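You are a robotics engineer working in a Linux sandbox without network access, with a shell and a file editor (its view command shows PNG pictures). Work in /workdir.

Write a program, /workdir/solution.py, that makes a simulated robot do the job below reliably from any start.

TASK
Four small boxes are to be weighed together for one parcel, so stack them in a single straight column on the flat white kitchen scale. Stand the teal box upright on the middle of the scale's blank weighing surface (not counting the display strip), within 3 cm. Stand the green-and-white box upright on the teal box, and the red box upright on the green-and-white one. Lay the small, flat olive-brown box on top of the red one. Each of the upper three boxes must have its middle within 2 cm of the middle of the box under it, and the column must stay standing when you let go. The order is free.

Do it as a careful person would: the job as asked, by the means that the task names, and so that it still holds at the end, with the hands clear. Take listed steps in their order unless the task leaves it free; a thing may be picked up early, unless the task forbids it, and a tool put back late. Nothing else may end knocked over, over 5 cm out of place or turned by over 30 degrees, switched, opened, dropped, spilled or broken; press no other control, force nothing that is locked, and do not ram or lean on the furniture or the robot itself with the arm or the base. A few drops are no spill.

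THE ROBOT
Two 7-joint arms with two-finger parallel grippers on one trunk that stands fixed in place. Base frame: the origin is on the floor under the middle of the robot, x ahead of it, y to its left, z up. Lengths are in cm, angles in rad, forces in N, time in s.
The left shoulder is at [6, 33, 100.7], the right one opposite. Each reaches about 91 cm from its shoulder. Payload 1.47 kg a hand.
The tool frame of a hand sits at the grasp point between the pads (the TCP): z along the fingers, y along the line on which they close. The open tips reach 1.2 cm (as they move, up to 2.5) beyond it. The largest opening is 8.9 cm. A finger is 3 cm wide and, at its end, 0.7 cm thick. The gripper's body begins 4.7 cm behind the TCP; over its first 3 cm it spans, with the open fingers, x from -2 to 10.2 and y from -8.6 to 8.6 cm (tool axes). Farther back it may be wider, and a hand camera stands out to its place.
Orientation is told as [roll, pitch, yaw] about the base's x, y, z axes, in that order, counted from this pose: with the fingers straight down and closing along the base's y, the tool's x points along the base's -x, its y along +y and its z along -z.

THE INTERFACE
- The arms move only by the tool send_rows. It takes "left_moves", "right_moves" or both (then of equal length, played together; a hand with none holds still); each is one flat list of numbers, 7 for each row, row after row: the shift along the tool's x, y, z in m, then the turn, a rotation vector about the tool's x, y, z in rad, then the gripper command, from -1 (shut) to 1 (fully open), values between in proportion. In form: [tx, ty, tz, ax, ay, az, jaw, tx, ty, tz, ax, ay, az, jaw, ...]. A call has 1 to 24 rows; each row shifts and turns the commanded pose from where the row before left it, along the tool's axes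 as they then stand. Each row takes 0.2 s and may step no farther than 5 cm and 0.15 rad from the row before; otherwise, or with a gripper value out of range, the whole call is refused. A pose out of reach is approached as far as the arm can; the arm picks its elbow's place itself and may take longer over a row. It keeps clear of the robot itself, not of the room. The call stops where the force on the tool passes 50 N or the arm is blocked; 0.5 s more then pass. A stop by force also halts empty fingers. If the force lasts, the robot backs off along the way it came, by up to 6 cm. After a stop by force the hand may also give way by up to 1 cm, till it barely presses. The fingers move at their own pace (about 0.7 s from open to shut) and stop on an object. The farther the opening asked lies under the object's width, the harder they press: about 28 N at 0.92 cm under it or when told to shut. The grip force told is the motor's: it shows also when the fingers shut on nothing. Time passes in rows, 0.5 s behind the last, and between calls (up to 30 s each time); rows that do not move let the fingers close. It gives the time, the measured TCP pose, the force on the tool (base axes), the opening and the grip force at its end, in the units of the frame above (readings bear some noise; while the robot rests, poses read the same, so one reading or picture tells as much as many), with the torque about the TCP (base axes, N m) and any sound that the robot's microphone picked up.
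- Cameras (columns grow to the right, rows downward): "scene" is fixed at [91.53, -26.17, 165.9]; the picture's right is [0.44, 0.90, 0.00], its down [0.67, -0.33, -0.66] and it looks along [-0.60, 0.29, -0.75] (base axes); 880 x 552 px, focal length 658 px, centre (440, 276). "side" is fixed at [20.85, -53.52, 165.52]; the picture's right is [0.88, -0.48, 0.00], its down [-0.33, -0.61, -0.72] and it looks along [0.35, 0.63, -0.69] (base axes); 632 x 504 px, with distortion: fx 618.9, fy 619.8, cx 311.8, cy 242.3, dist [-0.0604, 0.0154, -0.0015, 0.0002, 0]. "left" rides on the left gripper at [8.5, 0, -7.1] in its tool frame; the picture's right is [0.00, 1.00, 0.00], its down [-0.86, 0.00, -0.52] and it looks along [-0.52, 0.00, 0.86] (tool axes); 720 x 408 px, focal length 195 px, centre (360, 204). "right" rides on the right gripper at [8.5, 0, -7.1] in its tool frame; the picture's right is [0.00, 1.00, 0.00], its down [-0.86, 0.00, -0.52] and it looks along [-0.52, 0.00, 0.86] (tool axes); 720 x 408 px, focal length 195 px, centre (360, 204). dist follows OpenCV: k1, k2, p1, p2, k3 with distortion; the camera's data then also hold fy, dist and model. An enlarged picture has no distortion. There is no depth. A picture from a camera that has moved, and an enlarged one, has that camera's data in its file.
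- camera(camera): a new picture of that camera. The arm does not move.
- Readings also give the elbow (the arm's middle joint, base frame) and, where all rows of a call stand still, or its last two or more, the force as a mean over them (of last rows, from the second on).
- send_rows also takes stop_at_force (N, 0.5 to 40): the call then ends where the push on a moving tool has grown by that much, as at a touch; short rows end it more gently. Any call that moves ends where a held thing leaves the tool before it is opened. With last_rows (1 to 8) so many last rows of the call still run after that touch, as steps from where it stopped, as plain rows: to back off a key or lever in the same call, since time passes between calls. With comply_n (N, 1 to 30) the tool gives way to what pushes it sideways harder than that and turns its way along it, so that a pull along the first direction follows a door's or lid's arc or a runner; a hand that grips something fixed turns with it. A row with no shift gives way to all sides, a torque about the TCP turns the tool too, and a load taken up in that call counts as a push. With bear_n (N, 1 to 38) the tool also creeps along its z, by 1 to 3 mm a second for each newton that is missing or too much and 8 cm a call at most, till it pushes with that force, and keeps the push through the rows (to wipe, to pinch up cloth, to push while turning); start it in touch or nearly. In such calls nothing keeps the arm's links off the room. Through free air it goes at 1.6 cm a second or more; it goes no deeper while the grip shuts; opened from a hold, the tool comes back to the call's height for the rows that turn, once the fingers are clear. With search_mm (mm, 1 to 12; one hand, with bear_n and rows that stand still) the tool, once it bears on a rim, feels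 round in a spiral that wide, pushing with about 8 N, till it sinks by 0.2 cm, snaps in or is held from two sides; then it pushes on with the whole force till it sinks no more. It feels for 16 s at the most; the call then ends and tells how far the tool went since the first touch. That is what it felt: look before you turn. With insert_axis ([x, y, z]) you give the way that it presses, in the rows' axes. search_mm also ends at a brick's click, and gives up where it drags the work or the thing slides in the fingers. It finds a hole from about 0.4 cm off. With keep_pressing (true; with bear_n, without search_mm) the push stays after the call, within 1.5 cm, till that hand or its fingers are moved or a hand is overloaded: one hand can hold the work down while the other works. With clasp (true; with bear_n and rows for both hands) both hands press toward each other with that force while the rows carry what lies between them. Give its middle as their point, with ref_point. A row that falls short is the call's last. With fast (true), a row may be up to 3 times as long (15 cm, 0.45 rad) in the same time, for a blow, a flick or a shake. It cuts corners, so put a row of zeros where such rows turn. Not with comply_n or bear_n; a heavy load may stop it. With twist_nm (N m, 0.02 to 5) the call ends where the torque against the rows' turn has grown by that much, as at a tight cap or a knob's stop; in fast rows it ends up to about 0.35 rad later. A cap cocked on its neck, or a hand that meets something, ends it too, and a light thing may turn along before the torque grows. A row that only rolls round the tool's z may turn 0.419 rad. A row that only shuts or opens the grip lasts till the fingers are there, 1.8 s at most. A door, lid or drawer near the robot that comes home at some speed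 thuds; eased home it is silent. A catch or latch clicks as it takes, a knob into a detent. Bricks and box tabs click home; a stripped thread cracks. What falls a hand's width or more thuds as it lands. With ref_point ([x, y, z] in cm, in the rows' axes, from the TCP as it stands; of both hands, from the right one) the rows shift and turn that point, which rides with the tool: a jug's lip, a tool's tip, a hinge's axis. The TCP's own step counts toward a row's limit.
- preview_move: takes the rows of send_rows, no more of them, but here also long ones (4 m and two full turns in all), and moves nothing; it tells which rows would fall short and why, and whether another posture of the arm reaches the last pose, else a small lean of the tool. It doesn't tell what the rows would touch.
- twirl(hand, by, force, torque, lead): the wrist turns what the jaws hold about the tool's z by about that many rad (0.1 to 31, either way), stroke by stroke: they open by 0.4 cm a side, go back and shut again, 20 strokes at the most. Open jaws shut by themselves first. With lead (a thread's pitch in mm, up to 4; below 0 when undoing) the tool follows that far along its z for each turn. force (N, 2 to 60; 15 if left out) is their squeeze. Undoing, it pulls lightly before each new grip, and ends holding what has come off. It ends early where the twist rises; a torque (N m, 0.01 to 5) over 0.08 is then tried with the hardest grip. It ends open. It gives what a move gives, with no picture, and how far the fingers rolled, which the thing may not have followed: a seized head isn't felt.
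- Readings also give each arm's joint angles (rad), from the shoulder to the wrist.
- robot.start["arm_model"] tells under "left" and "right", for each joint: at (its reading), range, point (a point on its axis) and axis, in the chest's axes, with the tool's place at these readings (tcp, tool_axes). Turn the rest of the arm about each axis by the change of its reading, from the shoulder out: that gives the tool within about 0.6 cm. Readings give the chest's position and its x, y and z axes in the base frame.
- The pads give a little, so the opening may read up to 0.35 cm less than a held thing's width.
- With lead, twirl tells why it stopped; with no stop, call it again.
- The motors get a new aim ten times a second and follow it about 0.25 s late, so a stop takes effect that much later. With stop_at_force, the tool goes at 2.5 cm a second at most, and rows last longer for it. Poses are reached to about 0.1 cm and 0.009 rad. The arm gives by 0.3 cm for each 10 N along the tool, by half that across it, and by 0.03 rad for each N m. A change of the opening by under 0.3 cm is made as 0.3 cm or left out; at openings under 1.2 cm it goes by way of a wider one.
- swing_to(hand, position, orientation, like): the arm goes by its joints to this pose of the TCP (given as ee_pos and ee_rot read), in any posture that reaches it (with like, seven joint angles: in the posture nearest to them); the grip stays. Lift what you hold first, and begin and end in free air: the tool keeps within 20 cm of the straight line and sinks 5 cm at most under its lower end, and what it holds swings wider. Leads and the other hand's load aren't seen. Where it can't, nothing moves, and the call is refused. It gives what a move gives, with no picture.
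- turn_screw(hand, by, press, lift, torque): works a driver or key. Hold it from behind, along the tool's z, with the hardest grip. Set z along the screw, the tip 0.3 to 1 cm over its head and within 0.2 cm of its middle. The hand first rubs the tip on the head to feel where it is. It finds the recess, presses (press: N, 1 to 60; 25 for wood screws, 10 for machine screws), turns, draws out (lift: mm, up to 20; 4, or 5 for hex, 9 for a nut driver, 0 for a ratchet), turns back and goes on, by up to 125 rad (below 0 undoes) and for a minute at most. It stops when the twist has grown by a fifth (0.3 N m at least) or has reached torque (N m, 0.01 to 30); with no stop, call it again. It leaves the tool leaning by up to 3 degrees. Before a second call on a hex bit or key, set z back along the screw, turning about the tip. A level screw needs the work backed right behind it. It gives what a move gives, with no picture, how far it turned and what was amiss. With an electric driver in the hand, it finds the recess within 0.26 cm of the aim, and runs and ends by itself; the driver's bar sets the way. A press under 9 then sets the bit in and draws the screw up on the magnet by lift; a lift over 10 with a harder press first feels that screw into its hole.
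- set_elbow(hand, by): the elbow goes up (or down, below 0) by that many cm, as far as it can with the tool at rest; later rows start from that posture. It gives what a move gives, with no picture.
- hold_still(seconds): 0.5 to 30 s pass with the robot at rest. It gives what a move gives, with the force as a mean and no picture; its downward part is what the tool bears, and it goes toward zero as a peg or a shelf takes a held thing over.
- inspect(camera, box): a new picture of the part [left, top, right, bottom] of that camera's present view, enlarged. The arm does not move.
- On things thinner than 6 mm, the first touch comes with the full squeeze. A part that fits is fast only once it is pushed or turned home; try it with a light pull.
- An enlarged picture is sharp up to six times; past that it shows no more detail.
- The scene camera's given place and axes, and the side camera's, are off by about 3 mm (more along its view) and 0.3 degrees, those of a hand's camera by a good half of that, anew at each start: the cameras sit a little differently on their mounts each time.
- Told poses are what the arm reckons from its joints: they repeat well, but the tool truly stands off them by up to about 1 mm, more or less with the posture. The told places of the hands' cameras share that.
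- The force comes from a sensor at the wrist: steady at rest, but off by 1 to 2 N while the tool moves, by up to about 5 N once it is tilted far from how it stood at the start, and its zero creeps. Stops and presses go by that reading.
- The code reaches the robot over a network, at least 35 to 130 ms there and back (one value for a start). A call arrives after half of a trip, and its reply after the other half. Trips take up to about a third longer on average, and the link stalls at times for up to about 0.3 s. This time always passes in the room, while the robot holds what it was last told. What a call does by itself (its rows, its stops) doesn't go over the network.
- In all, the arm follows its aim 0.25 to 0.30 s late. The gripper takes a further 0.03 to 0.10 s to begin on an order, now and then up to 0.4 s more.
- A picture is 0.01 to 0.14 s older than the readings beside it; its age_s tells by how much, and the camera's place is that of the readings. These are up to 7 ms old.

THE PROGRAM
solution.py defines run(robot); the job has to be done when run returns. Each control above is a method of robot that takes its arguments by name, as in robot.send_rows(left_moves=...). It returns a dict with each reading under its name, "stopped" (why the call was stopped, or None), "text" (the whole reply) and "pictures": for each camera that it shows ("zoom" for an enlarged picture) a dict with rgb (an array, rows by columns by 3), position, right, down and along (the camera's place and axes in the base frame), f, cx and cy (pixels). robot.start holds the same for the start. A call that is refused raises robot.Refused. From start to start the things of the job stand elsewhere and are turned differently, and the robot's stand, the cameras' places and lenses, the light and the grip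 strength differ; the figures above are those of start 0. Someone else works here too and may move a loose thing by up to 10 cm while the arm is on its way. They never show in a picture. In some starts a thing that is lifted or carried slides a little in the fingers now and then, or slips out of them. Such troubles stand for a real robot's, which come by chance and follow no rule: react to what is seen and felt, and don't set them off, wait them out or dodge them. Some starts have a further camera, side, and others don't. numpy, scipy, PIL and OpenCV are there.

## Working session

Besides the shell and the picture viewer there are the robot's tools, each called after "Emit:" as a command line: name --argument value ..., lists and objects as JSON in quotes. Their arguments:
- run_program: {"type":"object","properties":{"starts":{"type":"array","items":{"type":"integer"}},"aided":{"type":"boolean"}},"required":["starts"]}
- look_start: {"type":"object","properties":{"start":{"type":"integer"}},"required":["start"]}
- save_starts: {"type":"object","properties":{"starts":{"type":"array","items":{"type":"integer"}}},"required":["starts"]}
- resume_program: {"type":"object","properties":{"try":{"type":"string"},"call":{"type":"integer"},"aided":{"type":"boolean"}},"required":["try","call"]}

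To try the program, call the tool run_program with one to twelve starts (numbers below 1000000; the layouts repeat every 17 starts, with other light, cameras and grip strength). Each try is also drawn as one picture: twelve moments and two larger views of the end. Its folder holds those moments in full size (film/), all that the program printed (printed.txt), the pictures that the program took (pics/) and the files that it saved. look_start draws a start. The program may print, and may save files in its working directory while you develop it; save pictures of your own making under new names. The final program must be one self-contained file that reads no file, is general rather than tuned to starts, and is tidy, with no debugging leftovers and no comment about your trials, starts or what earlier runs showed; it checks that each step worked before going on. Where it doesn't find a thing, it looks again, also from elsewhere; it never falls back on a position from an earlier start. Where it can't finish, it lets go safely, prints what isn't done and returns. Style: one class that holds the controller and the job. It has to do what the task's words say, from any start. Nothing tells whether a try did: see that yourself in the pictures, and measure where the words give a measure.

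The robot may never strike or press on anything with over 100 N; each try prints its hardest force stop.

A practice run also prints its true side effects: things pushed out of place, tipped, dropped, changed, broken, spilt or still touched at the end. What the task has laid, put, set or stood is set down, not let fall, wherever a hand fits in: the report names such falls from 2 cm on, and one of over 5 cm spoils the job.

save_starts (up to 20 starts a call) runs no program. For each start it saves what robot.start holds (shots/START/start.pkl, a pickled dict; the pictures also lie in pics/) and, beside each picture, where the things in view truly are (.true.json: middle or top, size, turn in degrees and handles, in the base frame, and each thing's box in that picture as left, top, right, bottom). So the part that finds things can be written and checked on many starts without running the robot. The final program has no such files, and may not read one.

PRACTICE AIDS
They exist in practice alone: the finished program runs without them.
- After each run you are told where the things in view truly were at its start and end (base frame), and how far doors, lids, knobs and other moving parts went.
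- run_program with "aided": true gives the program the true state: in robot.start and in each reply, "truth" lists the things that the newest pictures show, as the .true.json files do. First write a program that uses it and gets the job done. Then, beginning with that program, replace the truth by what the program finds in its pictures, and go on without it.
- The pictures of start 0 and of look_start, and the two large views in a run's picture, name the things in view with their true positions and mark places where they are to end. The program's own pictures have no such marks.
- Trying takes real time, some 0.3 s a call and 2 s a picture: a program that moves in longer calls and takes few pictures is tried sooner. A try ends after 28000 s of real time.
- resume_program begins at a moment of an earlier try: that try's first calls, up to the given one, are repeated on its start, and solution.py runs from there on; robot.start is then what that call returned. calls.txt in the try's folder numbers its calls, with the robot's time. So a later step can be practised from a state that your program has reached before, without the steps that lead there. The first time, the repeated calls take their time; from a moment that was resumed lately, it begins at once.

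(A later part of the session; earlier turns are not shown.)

```bash
cd /workdir && wc -l dev/src.py && sed -n 1,420p dev/src.py
```

```text
1123 dev/src.py
"""Stack four small boxes in one column on the kitchen scale.

Lengths are in cm, angles in rad, poses are 4 x 4 matrices in the base frame.
A box's own axes are x along its length, y through its thickness and z toward its top.

The boxes are found by fitting cuboids to patches of their colours, the scale by matching
its top view. Each move is planned from what was last seen: which arm, how far the hand
leans to gain reach, and whether the box must first be stood up or brought nearer.
"""
import itertools
from types import SimpleNamespace as Record

import cv2
import numpy as np
from scipy.spatial.transform import Rotation

ORDER = ("teal", "green", "red", "olive")
SIZE = {"teal": np.array([7.5, 4.0, 7.5]), "green": np.array([8.5, 3.0, 7.0]),
        "red": np.array([8.5, 3.0, 7.0]), "olive": np.array([7.5, 4.5, 2.5])}
# Hue and its tolerance in degrees, least saturation, greatest brightness (the counter's is 1).
COLOUR = {"teal": (179, 20, 0.17, 1.3), "green": (108, 26, 0.17, 1.5),
          "red": (345, 10, 0.22, 1.5), "olive": (48, 7.5, 0.27, 1.0)}
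# Print that is not in the box's colour: the face's axis, then the patch's half width,
# lower edge and upper edge as shares of the face's half size.
PRINT = {"teal": [(0, 0.72, -0.85, -0.25), (1, 0.45, -0.8, -0.05)],
         "green": [(0, 0.7, -0.85, -0.3), (1, 1.1, -0.85, 0.6)],
         "red": [(0, 0.7, -0.85, -0.3), (1, 1.1, -1.1, -0.6)],
         "olive": [(0, 0.7, -0.85, 0.1)]}
# The scale about the middle of its blank surface, x toward the display.
SCALE = Record(height=1.8, back=-9.2, front=12.8, half_width=8.5, corner=1.8,
               display=(9.2, -3.0, 11.6, 3.0), button=(10.4, 5.5, 1.0))
# The part of the room that is searched for the things: lowest and highest corner.
WORKSPACE = np.array([[22.0, -48.0, 84.0], [92.0, 62.0, 125.0]])
# Utensils hang over the left of the counter: the arms keep out of all beyond this corner.
RACK = np.array([35.0, 31.0, 139.5])

HANDS = ("left", "right")
FULL_OPENING = 8.9
WIDEST_GRIP = 7.6
SQUEEZE = 0.6          # how far the jaws are asked to close under a box's width
PALM = 4.7             # from the TCP back to the gripper's body
CLUTTER_HEIGHT = 7.5   # hand and load travel at least this far over the counter
TRAVEL_MARGIN = 2.5    # and this far from the boxes
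MOST_MOVES = 30

X, Y, Z = np.eye(3)
TOOL_AT_ZERO = np.diag([-1.0, 1.0, -1.0])     # the tool's axes at roll = pitch = yaw = 0
CAMERA_AHEAD = np.diag([1.0, -1.0, -1.0])     # fingers down, hand camera toward +x


def turn(axis, angle):
    return Rotation.from_rotvec(np.asarray(axis) * angle).as_matrix()


def make_pose(rotation, position):
    pose = np.eye(4)
    pose[:3, :3], pose[:3, 3] = rotation, position
    return pose


def apply(pose, points):
    return np.asarray(points) @ pose[:3, :3].T + pose[:3, 3]


def shifted(pose, shift):
    return make_pose(pose[:3, :3], pose[:3, 3] + shift)


def nudged(pose, twist):
    """The pose shifted by twist[:3] and turned by twist[3:] about its own origin."""
    return make_pose(turn(twist[3:], 1.0) @ pose[:3, :3], pose[:3, 3] + twist[:3])


def twist_between(start, end):
    return np.r_[end[:3, 3] - start[:3, 3], Rotation.from_matrix(end[:3, :3] @ start[:3, :3].T).as_rotvec()]


def differ(a, b, distance, angle):
    twist = twist_between(a, b)
    return np.linalg.norm(twist[:3]) > distance or np.linalg.norm(twist[3:]) > angle


def unit(vectors):
    return vectors / np.maximum(np.linalg.norm(vectors, axis=-1, keepdims=True), 1e-9)


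def wrap(angle):
    return (angle + np.pi) % (2 * np.pi) - np.pi


def lattice(*axes):
    return np.array(list(itertools.product(*axes)), float)


def half_height(name, pose):
    return np.abs(pose[2, :3]) @ SIZE[name] / 2


def up_axis(pose):
    """The box's own axis, with its sign, that points most nearly up."""
    k = np.abs(pose[2, :3]).argmax()
    return np.eye(3)[k] * np.sign(pose[2, k])


def levelled(pose):
    up = pose[:3, :3] @ up_axis(pose)
    return nudged(pose, np.r_[0, 0, 0, unit(np.cross(up, Z)) * np.arccos(min(up[2], 1))])


def block_distance(points, pose, half):
    """Distance of points from a cuboid, below nought inside it."""
    excess = np.abs((points - pose[:3, 3]) @ pose[:3, :3]) - half
    return np.linalg.norm(np.maximum(excess, 0), axis=-1) + np.minimum(excess.max(-1), 0)


# The ways in which a box can rest: upright, on its top, on either end, on either broad face.
RESTS = [np.eye(3), turn(X, np.pi), turn(Y, np.pi / 2), turn(Y, -np.pi / 2),
         turn(X, np.pi / 2), turn(X, -np.pi / 2)]
# The twists along which a fit may move a box.
FREE = np.eye(6)
LEVEL = FREE[[0, 1, 2, 5]]
ON_LEVEL = FREE[[0, 1, 5]]


class Stacker:
    """Drives the robot and does the job. A step that cannot go on raises RuntimeError."""

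    def __init__(self, robot):
        self.robot = robot
        self.readings = robot.start
        self.fixed_cameras = [camera for camera in robot.start["pictures"] if camera not in HANDS]
        self.arms = {hand: self.measure_arm(hand) for hand in HANDS}
        self.aim = {hand: self.tcp(hand) for hand in HANDS}
        self.opening = {hand: FULL_OPENING for hand in HANDS}
        self.counter = WORKSPACE[0, 2] + 6     # a rough height until the boxes have shown it
        self.counter_weight = 0.0
        self.scale = None                      # pose of the middle of the blank surface
        self.boxes = {}                        # name: pose, as last seen
        self.unseen = set(ORDER)
        self.unsettled = set()                 # boxes that may have fallen, till seen from near
        self.load = None                       # the held box: hand, name, pose in the tool, width
        self.column_yaw = None
        self.footholds = []                    # points that are known to lie on the counter
        self.clearing = None                   # map of the distance to the nearest clutter
        self.snags = []                        # unseen things that the fingers have met

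    # ------------------------------------------------------------------ pictures

    def photograph(self, camera, around=None):
        """A new view; that of a fixed camera is enlarged about a point if one is given."""
        if around is None or camera in HANDS:
            return self.digest(self.robot.camera(camera=camera)["pictures"][camera])
        whole = self.robot.start["pictures"][camera]
        local = np.array([whole["right"], whole["down"], whole["along"]]) @ (around - whole["position"])
        middle = whole["f"] * local[:2] / local[2] + [whole["cx"], whole["cy"]]
        size = np.array(whole["rgb"].shape[1::-1])
        half = np.minimum(size / size[1] * 16 * whole["f"] / local[2], size / 2)
        middle = np.clip(middle, half, size - half)
        box = [int(edge) for edge in np.r_[middle - half, middle + half]]
        return self.digest(self.robot.inspect(camera=camera, box=box)["pictures"]["zoom"])

    def digest(self, picture):
        """White-balance a picture and find the patches of each box's colour in it."""
        rgb, f, cx, cy = picture["rgb"], picture["f"], picture["cx"], picture["cy"]
        if picture.get("dist") is not None:
            lens = np.array([[f, 0, cx - 0.5], [0, picture.get("fy", f), cy - 0.5], [0, 0, 1]])
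            ideal = np.array([[f, 0, cx - 0.5], [0, f, cy - 0.5], [0, 0, 1]])
            rgb = cv2.undistort(rgb, lens, np.asarray(picture["dist"], float), None, ideal)
        view = Record(origin=np.asarray(picture["position"], float), f=f, centre=np.array([cx, cy]),
                      axes=np.array([picture["right"], picture["down"], picture["along"]]))
        rgb = cv2.GaussianBlur(rgb.astype(np.float32), (0, 0), 0.6)
        counter = self.sample(view, rgb, lattice(range(38, 76), range(-28, 32), [self.counter]))
        for pixels in (counter, rgb.reshape(-1, 3)[::37]):
            pale = pixels[(pixels.min(1) > 0.6 * pixels.max(1)) & (pixels.max(1) > 80)]
            if len(pale) > 100:
                rgb = rgb / np.median(pale, axis=0)
                break
        view.hsv = cv2.cvtColor(rgb, cv2.COLOR_RGB2HSV)
        view.patches = {name: self.find_patches(view, name) for name in ORDER}
        return view

    @staticmethod
    def sample(view, image, points):
        """The image's values where the points appear in it; nought outside the picture."""
        local = (points - view.origin) @ view.axes.T
        pixels = view.f * local[..., :2] / np.maximum(local[..., 2:], 1e-3) + view.centre - 0.5
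        grid = np.clip(pixels, -9, 9999).astype(np.float32).reshape(len(points), -1, 2)
        values = cv2.remap(image, grid, None, cv2.INTER_LINEAR)
        return values.reshape(points.shape[:-1] + image.shape[2:])

    @staticmethod
    def rays(view, pixels):
        return unit(np.c_[(pixels + 0.5 - view.centre) / view.f, np.ones(len(pixels))]) @ view.axes

    def find_patches(self, view, name):
        """Rays through the outlines and the insides of the largest patches of a box's colour."""
        hue, tolerance, saturation, brightness = COLOUR[name]
        h, s, v = cv2.split(view.hsv)
        mask = ((np.abs((h - hue + 180) % 360 - 180) < tolerance) & (s > saturation)
                & (s * v > 0.07) & (v < brightness)).astype(np.uint8)
        closed = cv2.morphologyEx(mask, cv2.MORPH_CLOSE, np.ones((3, 3), np.uint8))
        contours = cv2.findContours(closed, cv2.RETR_EXTERNAL, cv2.CHAIN_APPROX_NONE)[0]
        patches = []
        for contour in sorted(contours, key=cv2.contourArea, reverse=True)[:8]:
            area = cv2.contourArea(contour)
            if area < 12:
                break
            stride = int(np.ceil(np.sqrt(area / 250)))
            filled = cv2.drawContours(np.zeros_like(mask), [contour], 0, 1, cv2.FILLED) & mask
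            inside = self.rays(view, np.argwhere(filled[::stride, ::stride])[:, ::-1] * stride)
            outline = contour[::max(stride // 2, 1), 0]
            outline = outline[((outline > 1) & (outline < np.array(mask.shape[::-1]) - 2)).all(1)]
            if len(inside):
                weight = (stride / view.f) ** 2 * (inside @ view.axes[2]) ** 3
                patches.append(Record(outline=self.rays(view, outline), inside=inside, weight=weight))
        return patches

    # ------------------------------------------------------------------ finding the boxes

    @staticmethod
    def trace(name, poses, origin, rays):
        """For each pose: the eye and the rays in the box's axes, and how far each ray
        passes outside the box's silhouette (below nought: inside)."""
        half = SIZE[name] / 2
        eye = (origin - poses[:, :3, 3])[:, None] @ poses[:, :3, :3]
        local = rays @ poses[:, :3, :3]
        reach = (np.abs(local[..., [1, 2, 0]]) * half[[2, 0, 1]]
                 + np.abs(local[..., [2, 0, 1]]) * half[[1, 2, 0]])
        gaps = (np.abs(np.cross(eye, local)) - reach) / np.sqrt(np.maximum(1 - local ** 2, 1e-6))
        return eye, local, gaps.max(-1)

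    def match(self, name, view, poses, covered=False):
        """How well a box at each pose accounts for its colour in the view, from 0 to 1."""
        patches = view.patches[name]
        if not patches:
            return np.zeros(len(poses))
        half = SIZE[name] / 2
        weight = np.concatenate([patch.weight for patch in patches])
        eye, local, gaps = self.trace(name, poses, view.origin,
                                      np.concatenate([patch.inside for patch in patches]))
        local = np.where(np.abs(local) < 1e-6, 1e-6, local)
        entry = (-np.sign(local) * half - eye) / local
        face, spot = entry.argmax(-1), (eye + entry.max(-1, keepdims=True) * local) / half
        coloured, share = np.ones(gaps.shape), np.array([1, 1, 0.1 if covered else 1.0])
        for axis, width, low, high in PRINT[name]:
            coloured[(face == axis) & (np.abs(spot[..., 1 - axis]) < width)
                     & (spot[..., 2] > low) & (spot[..., 2] < high)] = 0.4
            share[axis] -= 0.8 * min(width, 1) * (high - max(low, -1)) / 2
        off = np.abs(eye[:, 0])
        distance = np.linalg.norm(off[:, None] - np.diag(half), axis=2)
        expected = (np.maximum(off - half, 0) / distance ** 3) @ (share * SIZE[name].prod() / SIZE[name])
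        slack = 0.1 + 0.006 * distance.mean(1, keepdims=True)
        found = (np.clip(1 - gaps / slack, 0, 1) * coloured) @ weight
        return found / (np.maximum(expected, found) + (gaps < 2.0) @ weight - found + 1e-9)

    def fit(self, name, views, pose, freedom):
        """Move a pose along the given twists till the box's silhouette follows the outlines.

        Outlines inside the silhouette (print, glare, something in front) count for little,
        and every camera may stand a little off its told place."""
        seen = [(view, np.concatenate([patch.outline for patch in view.patches[name]]))
                for view in views if view.patches[name]]
        count = len(freedom)
        state = np.zeros(count + 3 * len(seen))
        distances = [np.linalg.norm(view.origin - pose[:3, 3]) for view, _ in seen]
        stiffness = np.r_[np.where(np.abs(freedom[:, :3]).any(1), 0.2, 8.0),
                          np.repeat([1 / (0.15 + 0.005 * d) ** 2 for d in distances], 3)]
        for width in np.geomspace(1.0, 0.08, 16):
            normal, slope = np.diag(stiffness), stiffness * state
            now = nudged(pose, state[:count] @ freedom)
            probes = np.array([now] + [nudged(now, 0.01 * twist) for twist in FREE])
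            for k, ((view, outline), distance) in enumerate(zip(seen, distances)):
                own = slice(count + 3 * k, count + 3 * k + 3)
                gaps = self.trace(name, probes, view.origin + state[own], outline)[2]
                change = (gaps[1:] - gaps[0]).T / 0.01
                jacobian = np.zeros((len(outline), len(state)))
                jacobian[:, :count], jacobian[:, own] = change @ freedom.T, -change[:, :3]
                pixel = distance / view.f
                scale = max(width, 1.5 * pixel) * np.where(gaps[0] > 0, 2.0, 1.0)
                weight = 1 / (1 + (gaps[0] / scale) ** 2) ** 2 / (0.05 + 2 * pixel) ** 2
                normal += jacobian.T @ (jacobian * weight[:, None])
                slope += jacobian.T @ (weight * gaps[0])
            state -= np.linalg.solve(normal, slope)
        return nudged(pose, state[:count] @ freedom)

    def judge(self, name, views, pose, covered=False):
        """A pose with its best match in any view, and its matches summed by the views' sharpness."""
        matches = np.array([self.match(name, view, pose[None], covered)[0] for view in views])
        sharpness = [min(view.f / np.linalg.norm(view.origin - pose[:3, 3]) / 12, 1) for view in views]
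        return Record(pose=pose, best=matches.max(), total=matches @ sharpness)

    def seeds(self, name, views):
        """Places in the workspace at which the views agree on a patch of the box's colour."""
        sights = [(k, view.origin, unit(patch.weight @ patch.inside), patch.weight.sum())
                  for k, view in enumerate(views) for patch in view.patches[name][:4]]
        places = [origin + ray * (z - origin[2]) / ray[2] for _, origin, ray, _ in sights
                  for z in np.arange(*WORKSPACE[:, 2]) if ray[2] < -0.05 and z < origin[2]]
        places = np.array([p for p in places if (p >= WORKSPACE[0]).all() and (p <= WORKSPACE[1]).all()])
        if not len(places):
            return []
        votes = np.zeros((len(views), len(places)))
        for k, origin, ray, angle in sights:
            area = angle * ((places - origin) ** 2).sum(1)
            miss = np.linalg.norm(np.cross(places - origin, ray), axis=1)
            votes[k] = np.maximum(votes[k], np.minimum(area / 25, 1) * np.exp(-(miss / 3) ** 2))
        votes, chosen = votes.sum(0) - 0.003 * np.abs(places[:, 2] - self.counter - 3), []
        while len(chosen) < 3 and votes.max() > 0.3:
            chosen.append(places[votes.argmax()])
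            votes[np.linalg.norm(places - chosen[-1], axis=1) < 5] = 0
        return chosen

    def supports(self, name, point):
        """The heights of what a box over this point could rest on."""
        heights = [self.counter]
        for pose, half in self.blocks(without=name):
            if block_distance(np.r_[point[:2], pose[2, 3]], pose, half) < 0.5:
                heights.append(pose[2, 3] + np.abs(pose[2, :3]) @ half)
        return np.array(heights)

    def settle(self, name, views, pose):
        """Fit a level box, and put it down on what lies just under it."""
        pose = self.fit(name, views, pose, LEVEL)
        drops = self.supports(name, pose[:3, 3]) + half_height(name, pose) - pose[2, 3]
        drop = drops[np.abs(drops).argmin()]
        if self.counter_weight and drop > -1.3:
            pose = self.fit(name, views, shifted(pose, drop * Z), ON_LEVEL)
        return pose

    def search(self, name, views, rests=RESTS):
        """Look for a box anywhere in the workspace, on any of its faces."""
        options = []
        for place, rest in itertools.product(self.seeds(name, views), rests):
            yaws = np.arange(0, np.pi if abs(rest[2, 2]) > 0.5 else 2 * np.pi, np.pi / 8)
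            poses = np.array([make_pose(turn(Z, yaw) @ rest, place - drop * Z)
                              for yaw in yaws for drop in (0, 1.5)])
            scores = sum(self.match(name, view, poses) for view in views)
            options.append((scores.max(), poses[scores.argmax()]))
        options.sort(key=lambda option: -option[0])
        found = [self.judge(name, views, self.settle(name, views, pose)) for _, pose in options[:6]]
        favour = 1.0 if name in self.unsettled else 1.12
        return max(found, key=lambda f: f.total * (favour if f.pose[2, 2] > 0.9 else 1), default=None)

    def update_box(self, name, views):
        """Bring a box's pose up to date; it is looked for afresh in case it has been moved."""
        known, kept = self.boxes.get(name), None
        if known is not None:
            covered = bool(self.resting_on(name))
            kept = self.judge(name, views, self.fit(name, views, known, ON_LEVEL), covered)
        found = self.search(name, views)
        margin = 1.0 if name in self.unsettled else 1.25
        if found and found.best > 0.45 and (kept is None or found.total > margin * kept.total):
            if kept is None or name in self.unsettled or differ(found.pose, known, 1.5, np.pi):
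                kept = found
        if kept is None or kept.best < 0.2:
            self.unseen.add(name)
            return
        self.unseen.discard(name)
        # Where the hand has set a box down is known better than the cameras can tell.
        stacked = name in ORDER[:self.levels_built()]
        if kept is found or (kept.best > 0.4 and (not stacked or differ(kept.pose, known, 0.8, 0.15))):
            self.boxes[name] = kept.pose

    def gauge_counter(self, name, views, weight):
        """Improve the counter's height by the foot of a box that stands on it."""
        pose = self.fit(name, views, self.boxes[name], LEVEL)
        rise = pose[2, 3] - half_height(name, pose) - self.counter
        if abs(rise) < 1.0 and abs(pose[2, 3] - self.boxes[name][2, 3] - rise) < 0.01:
            self.counter_weight += weight
            self.raise_counter(rise * weight / self.counter_weight)
            self.boxes[name] = self.fit(name, views, self.boxes[name], ON_LEVEL)

    def raise_counter(self, rise):
        self.counter += rise
        self.scale = shifted(self.scale, rise * Z)
        self.boxes = {name: shifted(pose, rise * Z) for name, pose in self.boxes.items()}

    def held_pose(self, view, hand, name, expected):
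        """Where a box lies between the fingers, in the tool's axes; None if it is not seen there."""
        tool = self.tcp(hand)
        x, y, z = tool[:3, :3].T
        slides = np.array([np.r_[x, 0, 0, 0], np.r_[z, 0, 0, 0], np.r_[0, 0, 0, y]])
        starts = np.array([nudged(tool @ expected, step @ slides)
                           for step in lattice(range(-3, 4), range(-1, 4), np.arange(-3, 4) * 0.2)])
        best = starts[self.match(name, view, starts).argmax()]
        near, far = (self.judge(name, [view], self.fit(name, [view], start, slides))
                     for start in (tool @ expected, best))
        found = far if far.best > near.best + 0.05 else near
        return np.linalg.inv(tool) @ found.pose if found.best > 0.3 else None

    # ------------------------------------------------------------------ finding the scale

    @staticmethod
    def relief(grey):
        """Local contrast of a top view, evened out so that faint edges count like strong ones."""
        shade = np.log(np.maximum(grey, 0.05))
        return np.tanh((cv2.GaussianBlur(shade, (0, 0), 0.7) - cv2.GaussianBlur(shade, (0, 0), 2.0)) / 0.03)

    def scale_template(self, yaw, cell):
        gx, gy = np.meshgrid(*[np.arange(-48, 49) * cell] * 2, indexing="ij")
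        x, y = gx * np.cos(yaw) + gy * np.sin(yaw), gy * np.cos(yaw) - gx * np.sin(yaw)
        dx = np.maximum(x - SCALE.front, SCALE.back - x) + SCALE.corner
        dy = np.abs(y) - SCALE.half_width + SCALE.corner
        grey = np.where(np.hypot(np.maximum(dx, 0), np.maximum(dy, 0)) < SCALE.corner, 1.0, 0.85)
        x0, y0, x1, y1 = SCALE.display
        grey[(x > x0) & (x < x1) & (y > y0) & (y < y1)] = 0.7
        grey[np.hypot(x - SCALE.button[0], y - SCALE.button[1]) < SCALE.button[2]] = 0.3
        strip = (x > x0 - 1) & (x < x1 + 0.5) & (np.abs(y) < SCALE.half_width - 1)
        template = self.relief(grey) * np.where(strip, 2, 1)
        return (template / np.abs(template).sum()).astype(np.float32)

    @staticmethod
    def plane(height, cell):
        xs, ys = (np.arange(low, high, cell) for low, high in WORKSPACE.T[:2])
        return np.stack(np.meshgrid(xs, ys, [height], indexing="ij"), -1)[:, :, 0]

    def update_scale(self, views):
        """Match the scale's outline, display and button in top views of the counter."""
        cell = 1 / 3
        grid = self.plane(self.counter + SCALE.height, cell)
        reliefs = []
```

```bash
cd /workdir && sed -n 420,800p dev/src.py
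```

```text
        reliefs = []
        for view in views:
            _, s, v = cv2.split(self.sample(view, view.hsv, grid))
            usable = cv2.erode(((v > 0) & (s < 0.3)).astype(np.uint8), np.ones((3, 3)))
            reliefs.append(cv2.copyMakeBorder(self.relief(v) * usable, *[48] * 4, cv2.BORDER_CONSTANT))

        def best(yaws):
            options = []
            for yaw in yaws:
                response = cv2.matchTemplate(sum(reliefs), self.scale_template(yaw, cell), cv2.TM_CCORR)
                options.append((response.max(), yaw, np.unravel_index(response.argmax(), response.shape)))
            return max(options)

        yaw = best(np.radians(np.arange(0, 360, 5)))[1]
        _, yaw, (i, j) = best(yaw + np.radians(np.arange(-3, 4)))
        template = self.scale_template(yaw, cell)
        support = [(relief[i:i + 97, j:j + 97] * template).sum() for relief in reliefs]
        if max(support) > 0.33:
            self.scale = make_pose(turn(Z, yaw), grid[i, j])

    def map_clutter(self, views):
        """Note how far each place on the counter lies from the nearest thing that is not a box."""
        grid = self.plane(self.counter, 0.5)
        odd = seen = 0
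        for view in views:
            _, s, v = cv2.split(self.sample(view, view.hsv, grid))
            marks = (s > 0.16) | (v < 0.55) | (v < 0.8 * cv2.blur(v, (5, 5)))
            valid = v > 0
            for name, pose in self.boxes.items():
                rays = unit(grid - view.origin).reshape(-1, 3)
                valid &= self.trace(name, pose[None], view.origin, rays)[2].reshape(v.shape) > 1.0
            odd = odd + (cv2.dilate((marks & valid).astype(np.uint8), np.ones((3, 3))) & valid)
            seen = seen + valid
        self.clearing = 0.5 * cv2.distanceTransform((odd <= 0.6 * seen).astype(np.uint8), cv2.DIST_L2, 3)

    def clutter_distance(self, points):
        cells = np.round((points[:, :2] - WORKSPACE[0, :2]) / 0.5).astype(int)
        return self.clearing[tuple(np.clip(cells, 0, np.array(self.clearing.shape) - 1).T)]

    # ------------------------------------------------------------------ keeping track

    def look(self, hands, around=None):
        """Take new pictures and bring the boxes and the scale up to date."""
        views = [self.photograph(camera, around) for camera in list(hands) + self.fixed_cameras]
        self.take_in(views)
        return views

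    def take_in(self, views):
        if not self.counter_weight:
            self.find_counter(views)
        if self.counter_weight:
            self.update_scale(views)
        for name in ORDER:
            if not self.load or name != self.load.name:
                self.update_box(name, views)

    def find_counter(self, views):
        found = {name: self.search(name, views, RESTS[:1]) for name in ORDER}
        feet = [f.pose[2, 3] - SIZE[name][2] / 2 for name, f in found.items() if f and f.best > 0.45]
        if len(feet) >= 2:
            self.counter, self.counter_weight = float(np.median(feet)), 0.3

    def survey(self, views, needed):
        """Make sure of the scale and the needed boxes, looking from other places if need be."""
        lookouts = [("right", (40, -12)), ("left", (40, 14)), ("right", (54, -28)),
                    ("left", (56, 12)), ("right", (54, -4)), ("left", (38, 38))]
        for hand, place in lookouts + [(None, None)]:
            missing = sorted(self.unseen & set(needed)) + ["scale"] * (self.scale is None)
            if not missing:
                return views
            if hand is None:
                raise RuntimeError("not found: " + ", ".join(missing))
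            print("Looking from elsewhere for:", ", ".join(missing))
            if self.watch_from(hand, place):
                views = [view for view in views if view.f < 300][-2:] + self.look([hand])
                self.take_in(views)

    def watch_from(self, hand, place):
        """Bring a hand's camera over a place, as high as the room and the arm allow."""
        self.park(self.other(hand))
        for height, heading in itertools.product((26, 20, 14), np.radians([120, -120, 0])):
            toward = np.asarray(place) - self.arms[hand].shoulder[:2]
            rotation = turn(Z, np.arctan2(toward[1], toward[0]) + heading) @ turn(Y, -0.4) @ CAMERA_AHEAD
            tool = self.above(hand, make_pose(rotation, [*place, self.counter + height]))
            if np.isfinite(self.strain(hand, tool[None])[0]) and self.travel(hand, tool):
                return True
        return False

    def resting_on(self, name):
        """The other boxes that lie on this one."""
        return self.in_the_way(name, self.boxes[name], 0.0, above_only=True)

    def in_the_way(self, name, pose, margin, above_only=False):
        """The boxes, other than the named one, that take up the room at or over a pose of it."""
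        found = []
        for other, where in self.boxes.items():
            floor = pose[2, 3] + 1 if above_only else pose[2, 3] - half_height(name, pose)
            if other == name or (self.load and other == self.load.name) or where[2, 3] < floor:
                continue
            points = apply(where, lattice(*[np.linspace(-0.45, 0.45, 5)] * 3) * SIZE[other])
            points[:, 2] = pose[2, 3]
            if block_distance(points, pose, SIZE[name] / 2).min() < margin:
                found.append(other)
        return found

    def place_in_column(self, name, yaw=None):
        """The pose that a box is to have, going by the scale or the box under it."""
        level = ORDER.index(name)
        if level == 0:
            return make_pose(turn(Z, self.column_yaw if yaw is None else yaw),
                             self.scale[:3, 3] + SIZE[name][2] / 2 * Z)
        below = ORDER[level - 1]
        return shifted(levelled(self.boxes[below]), (SIZE[below][2] + SIZE[name][2]) / 2 * Z)

    def levels_built(self):
        """How many boxes, from the scale up, stand as they should."""
        for level, name in enumerate(ORDER):
            if self.scale is None or name not in self.boxes or (self.load and self.load.name == name):
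                return level
            pose, goal = self.boxes[name], self.place_in_column(name, 0.0)
            off = (pose[:3, 3] - goal[:3, 3]) @ goal[:3, :3]
            centred = np.hypot(*off[:2]) < 2.0 if level == 0 else abs(off[0]) < 1.4 and abs(off[1]) < 0.9
            if not (centred and abs(off[2]) < 1.2 and pose[2, 2] > 0.98):
                return level
        return len(ORDER)

    # ------------------------------------------------------------------ reach and room

    def measure_arm(self, hand):
        start = self.robot.start
        model = start["arm_model"][hand]
        points, axis = np.array(model["point"]), np.array(model["tool_axes"])[2]
        back = np.array(model["tcp"]) - points[5]
        return Record(shoulder=start["chest position"] + points[1] @ np.array(start["chest axes"]),
                      upper=np.linalg.norm(points[3] - points[1]), fore=np.linalg.norm(points[4] - points[3]),
                      depth=back @ axis, offset=np.linalg.norm(np.cross(back, axis)))

    def posture(self, hand, tools):
        """The wrist and the elbow for each tool pose, the arm's stretch and the last joint's angle."""
        arm, fingers = self.arms[hand], tools[:, :3, 2]
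        flange = tools[:, :3, 3] - arm.depth * fingers
        inward = unit(np.cross(fingers, np.cross(arm.shoulder - flange, fingers)))
        wrist = flange + arm.offset * inward
        length = np.linalg.norm(wrist - arm.shoulder, axis=1, keepdims=True)
        line = unit(wrist - arm.shoulder)
        along = np.minimum((length ** 2 + arm.upper ** 2 - arm.fore ** 2) / (2 * length), arm.upper)
        elbow = (arm.shoulder + line * along
                 + unit(Z - line * line[:, 2:]) * np.sqrt(np.maximum(arm.upper ** 2 - along ** 2, 0)))
        return Record(flange=flange, wrist=wrist, elbow=elbow, stretch=length[:, 0] / (arm.upper + arm.fore),
                      roll=np.arccos(np.clip(-(inward * tools[:, :3, 0]).sum(1), -1, 1)))

    def strain(self, hand, tools):
        """What each tool pose costs the arm; infinite if out of reach or among the utensils."""
        arm = self.posture(hand, tools)
        joints = np.stack([arm.flange, arm.wrist, (arm.wrist + arm.elbow) / 2 + 4 * Z], 1)
        headroom = np.linalg.norm(np.maximum(RACK - joints, 0), axis=2).min(1) - 5.5
        cost = 12 * np.maximum(arm.stretch - 0.9, 0) + 6 * np.maximum(0.5 - arm.stretch, 0) + (arm.roll / 3) ** 4
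        possible = (arm.stretch < 0.985) & (arm.stretch > 0.33) & (arm.roll < 2.75) & (headroom > 0)
        return np.where(possible, cost, np.inf)

    @staticmethod
    def finger_reach(opening):
        return np.interp(opening, [3.0, 4.9, 6.5, 8.9], [2.5, 2.3, 1.95, 1.2])

    def hand_spheres(self, opening):
        """Balls (x, y, z, radius) in the tool's axes that fill out the hand, the fingertips first."""
        tip, pad, knuckle = self.finger_reach(opening), opening / 2, 4.6 + 0.36 * opening
        half = [(x, pad + 0.4, tip - 0.4, 0.45) for x in (-1.2, 1.2)]
        half += [(x, pad + 0.75, tip - back, 0.75) for x in (-0.9, 0.9) for back in (1.7, 3.2)]
        half += [(0, pad + 0.9, tip - 4.5, 1.1), (0, (pad + 0.9 + knuckle) / 2, tip - 6, 1.1),
                 (0, knuckle, tip - 7.5, 1.1), (0, 3, -6.9, 2.3), (0, 2, -10.5, 3.3), (0, 1.3, -14, 4)]
        middle = [(0, 0, -6.9, 2.3), (-4.3, 0, -10, 2.4), (9.2, 0, -8.3, 2), (6, 0, -10.5, 1),
                  (0, 0, -18, 4.2), (0, 0, -23, 5.5)]
        return np.array([(x, side * y, z, r) for x, y, z, r in half for side in (-1, 1)] + middle)

    def outline(self, hand, tools, opening, load=None):
        """Centres (one set for each tool pose) and radii of balls round hand, load and forearm."""
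        spheres = self.hand_spheres(opening)
        if load:
            points = apply(load.pose, lattice(*[(-0.5, 0, 0.5)] * 3) * SIZE[load.name])
            spheres = np.r_[spheres, np.c_[points, np.zeros(len(points))]]
        centres = spheres[:, :3] @ tools[:, :3, :3].transpose(0, 2, 1) + tools[:, None, :3, 3]
        arm = self.posture(hand, tools)
        forearm = np.stack([arm.wrist + share * (arm.elbow - arm.wrist) for share in (0, 0.2, 0.4, 0.6)], 1)
        return np.concatenate([centres, forearm], 1), np.r_[spheres[:, 3], [6.5] * 4]

    def blocks(self, without=None, boxes=None):
        """The known things on the counter, each as a cuboid's pose and half size."""
        held = self.load.name if self.load else None
        found = [(pose, SIZE[name] / 2) for name, pose in (self.boxes if boxes is None else boxes).items()
                 if name not in (without, held)]
        if self.scale is not None:
            middle = apply(self.scale, [(SCALE.front + SCALE.back) / 2, 0, -SCALE.height / 2])
            found.append((make_pose(self.scale[:3, :3], middle),
                          np.array([(SCALE.front - SCALE.back) / 2, SCALE.half_width, SCALE.height / 2])))
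        return found

    @staticmethod
    def room(centres, radii, blocks):
        """For each set of balls, its least distance from the cuboids."""
        gaps = [(block_distance(centres, pose, half) - radii).min(-1) for pose, half in blocks]
        return np.min(gaps + [np.full(centres.shape[:-2], np.inf)], axis=0)

    def travel_heights(self, hand, tools, opening, load, blocks):
        """For each tool pose, the least height at which hand and load are free to move about."""
        centres, radii = self.outline(hand, tools, opening, load)
        floor = self.counter + CLUTTER_HEIGHT - (centres[..., 2] - radii).min(1)
        rises = floor[:, None] + np.arange(0, 36, 0.5)
        raised = centres[:, None] + rises[..., None, None] * Z
        blocked = self.room(raised, radii, blocks) < TRAVEL_MARGIN
        steps = np.where(blocked.any(1), blocked.shape[1] - blocked[:, ::-1].argmax(1), 0)
        return tools[:, 2, 3] + floor + 0.5 * steps

    def above(self, hand, tool, opening=None, load=None, blocks=None):
        """The lowest pose at or straight over this one from which the hand may travel."""
        height = self.travel_heights(hand, tool[None], opening or self.opening[hand], load,
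                                     self.blocks() if blocks is None else blocks)[0]
        return shifted(tool, max(height - tool[2, 3], 0) * Z)

    def route(self, hand, start, end, opening, load):
        """A way between two poses: an arc about the shoulder that rises over what is in the way."""
        shoulder = self.arms[hand].shoulder

        def polar(pose):
            x, y = pose[:2, 3] - shoulder[:2]
            heading, roll, lean = Rotation.from_matrix(pose[:3, :3] @ CAMERA_AHEAD).as_euler("ZXY")
            return np.array([np.arctan2(y, x), np.hypot(x, y), wrap(heading - np.arctan2(y, x)), roll, lean])

        first, last = polar(start), polar(end)
        extent = np.abs(last - first) @ [max(first[1], last[1]), 1, 10, 10, 10]
        shares = np.linspace(0, 1, int(extent / 2) + 2)
        options = []
        for pull, slope in itertools.product((0, 8, 16, 24) if extent > 12 else (0,), (0.8, 4.0)):
            bearing, radius, heading, roll, lean = (first + shares[:, None] * (last - first)).T
            radius = np.maximum(radius - pull * np.sin(np.pi * shares), np.minimum(radius, 30))
            tools = np.tile(np.eye(4), (len(shares), 1, 1))
            tools[:, :3, :3] = (Rotation.from_euler("ZXY", np.c_[heading + bearing, roll, lean]).as_matrix()
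                                @ CAMERA_AHEAD)
            tools[:, :3, 3] = shoulder + radius[:, None] * np.c_[np.cos(bearing), np.sin(bearing), 0 * bearing]
            heights = self.travel_heights(hand, tools, opening, load, self.blocks())
            heights = np.max([heights, np.r_[heights[1:], 0], np.r_[0, heights[:-1]]], axis=0)
            heights[[0, -1]] = np.maximum(heights[[0, -1]], [start[2, 3], end[2, 3]])
            apart = np.abs(shares[:, None] - shares) * extent
            tools[:, 2, 3] = (heights - slope * apart).max(1)
            path = np.concatenate([start[None], tools, end[None]])
            awkward = np.isinf(self.strain(hand, tools)).sum()
            length = np.linalg.norm(np.diff(path[:, :3, 3], axis=0), axis=1).sum()
            options.append((100 * awkward + length + (pull if load else 0), list(path[1:])))
        return [path for _, path in sorted(options, key=lambda option: option[0])]

    # ------------------------------------------------------------------ moving

    @staticmethod
    def other(hand):
        return HANDS[1 - HANDS.index(hand)]

    def tcp(self, hand):
        rotation = Rotation.from_euler("xyz", self.readings[hand + "_ee_rot"]).as_matrix()
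        return make_pose(rotation @ TOOL_AT_ZERO, self.readings[hand + "_ee_pos"])

    def rows(self, hand, poses):
        rows, jaw = [], float(np.clip(2 * self.opening[hand] / FULL_OPENING - 1, -1, 1))
        for before, after in zip([self.aim[hand]] + poses, poses):
            step = np.linalg.inv(before) @ after
            rows += [*step[:3, 3] / 100, *Rotation.from_matrix(step[:3, :3]).as_rotvec(), jaw]
        return {hand + "_moves": [float(value) for value in rows]}

    @staticmethod
    def paced(path, step, ease):
        """Poses along a path, a row apart, that start and end gently if asked to."""
        twists = np.array([twist_between(a, b) for a, b in zip(path, path[1:])])
        lengths = np.maximum(np.linalg.norm(twists[:, :3], axis=1) / step,
                             np.linalg.norm(twists[:, 3:], axis=1) / 0.14) + 1e-9
        marks = np.r_[0, np.cumsum(lengths)]
        count = int(np.ceil(marks[-1] + 1.9 * ease))
        speeds = np.minimum(np.minimum(np.arange(1, count + 1), np.arange(count, 0, -1)), 3 if ease else 1)
        poses = []
        for mark in np.cumsum(speeds) / speeds.sum() * marks[-1]:
            k = min(np.searchsorted(marks, mark) - 1, len(lengths) - 1)
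            poses.append(nudged(path[k], twists[k] * (mark - marks[k]) / lengths[k]))
        return poses

    def follow(self, hand, path, step, force=None):
        """Move through the poses; False if a touch, a slip or anything else ends it early."""
        poses = self.paced([self.aim[hand]] + path, step, ease=force is None)
        guard = {} if force is None else {"stop_at_force": force}
        for k in range(0, len(poses), 24):
            self.readings = self.robot.send_rows(**self.rows(hand, poses[k:k + 24]), **guard)
            self.aim[hand] = poses[k:k + 24][-1]
            if self.readings["stopped"] or differ(self.aim[hand], self.tcp(hand), 0.6, 0.06):
                self.aim[hand] = self.tcp(hand)
                return False
        return True

    def reachable(self, hand, path):
        """Ask the robot whether it could follow a path to its end."""
        picks = np.unique(np.linspace(0, len(path) - 1, 24).round().astype(int))
        try:
            return "short" not in self.robot.preview_move(**self.rows(hand, [path[k] for k in picks]))["text"]
        except self.robot.Refused:
            return False

    def travel(self, hand, end):
        load = self.load if self.load and self.load.hand == hand else None
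        for path in self.route(hand, self.aim[hand], end, self.opening[hand], load)[:4]:
            if self.reachable(hand, path):
                return self.follow(hand, path, 3.0 if load else 4.5)
        return False

    def set_jaws(self, hand, opening):
        if abs(opening - self.opening[hand]) > 0.01:
            self.opening[hand] = opening
            self.readings = self.robot.send_rows(**self.rows(hand, [self.aim[hand]]))

    def park(self, hand):
        """Take a hand out to its own side, clear of the counter and of the other arm."""
        arm = self.arms[hand]
        side = np.sign(arm.shoulder[1])
        rotation = turn(Z, side * 0.8 - side * 2.2) @ CAMERA_AHEAD
        place = arm.shoulder + [32 * np.cos(0.8), side * 32 * np.sin(0.8), 7]
        if np.linalg.norm(self.aim[hand][:2, 3] - place[:2]) > 6:
            self.travel(hand, make_pose(rotation, place))

    # ------------------------------------------------------------------ planning

    def grips(self, name, pose, leans, tipped=False):
        """Tool poses in the box's axes that close on two opposite walls, with the opening's width."""
        half, up = SIZE[name] / 2, up_axis(pose)
        for k, sign, lean in itertools.product(range(3), (1, -1), np.radians(leans)):
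            width, y = SIZE[name][k], sign * np.eye(3)[k]
            if up[k] or width > WIDEST_GRIP:
                continue
            z = turn(y, lean) @ -up
            x = np.cross(y, z)
            back = np.abs(z) @ half - PALM + (2.2 - 1.2 * min(abs(lean) / 0.6, 1))
            # The fingertips stay off the ground, also when the box has been tipped by a quarter turn.
            for ground in [up] + [turn(y, np.sign(lean) * np.pi / 2) @ up] * tipped:
                lowest = self.finger_reach(width) * -(z @ ground) + 1.6 * abs(x @ ground)
                back = max(back, (lowest + 0.6 - np.abs(ground) @ half) / -(z @ ground))
            yield Record(pose=make_pose(np.c_[x, y, z], -back * z), width=width, lean=lean, axis=y,
                         cost=(lean / 0.6) ** 2 * (1 if lean > 0 else 2) + (1.5 if k != 1 else 0))

    def visit(self, hand, name, pose, grip, boxes):
        """The cost of taking or leaving a box at a pose, and the opening to do it with."""
        tool = pose @ grip.pose
        if np.isinf(self.strain(hand, np.array([tool, shifted(tool, 3 * Z)]))).any():
            return np.inf, None
        blocks = self.blocks(name, boxes)
        options = []
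        for spare in (2.6, 1.4):
            opening = min(grip.width + spare, FULL_OPENING)
            centres, radii = self.outline(hand, np.array([shifted(tool, k * Z) for k in (0, 2, 4, 7)]), opening)
            foot = pose[2, 3] - half_height(name, pose)
            beside = [(at, half) for at, half in blocks if at[2, 3] + np.abs(at[2, :3]) @ half > foot + 0.5]
            room = self.room(centres, radii, beside + self.snags).min()
            if room < 0.1 or (centres[0, :, 2] - radii).min() < foot + 0.2:
                continue
            low = centres[0][centres[0, :, 2] - radii < self.counter + 5]
            clutter = 1.0 * (self.clutter_distance(low) < 0.5).sum() / 4 if len(low) else 0
            options.append((2 * max(1.2 - room, 0) + clutter + (0.6 if spare < 2 else 0), opening))
        if not options:
            return np.inf, None
        cost, opening = min(options)
        load = Record(name=name, pose=np.linalg.inv(grip.pose))
        hovers = [self.above(hand, tool, opening, None, blocks + [(pose, SIZE[name] / 2)]),
                  self.above(hand, tool, grip.width, load, blocks)]
        return cost + self.strain(hand, np.array([tool] + hovers)).max(), opening

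    def pickups(self, name, boxes, leans, tipped=False):
        """The ways to take a box from where it is."""
        found = []
        for hand, grip in itertools.product(HANDS, self.grips(name, boxes[name], leans, tipped)):
            cost, opening = self.visit(hand, name, boxes[name], grip, boxes)
            if np.isfinite(cost):
                found.append(Record(hand=hand, name=name, grip=grip, opening=opening, cost=cost + grip.cost))
        return sorted(found, key=lambda pickup: pickup.cost)

    def transfers(self, pickups, goals, boxes, stacking):
        """Each pickup joined with each of the poses (with their costs) that it can bring the box to."""
        found = []
        for pickup in pickups:
```

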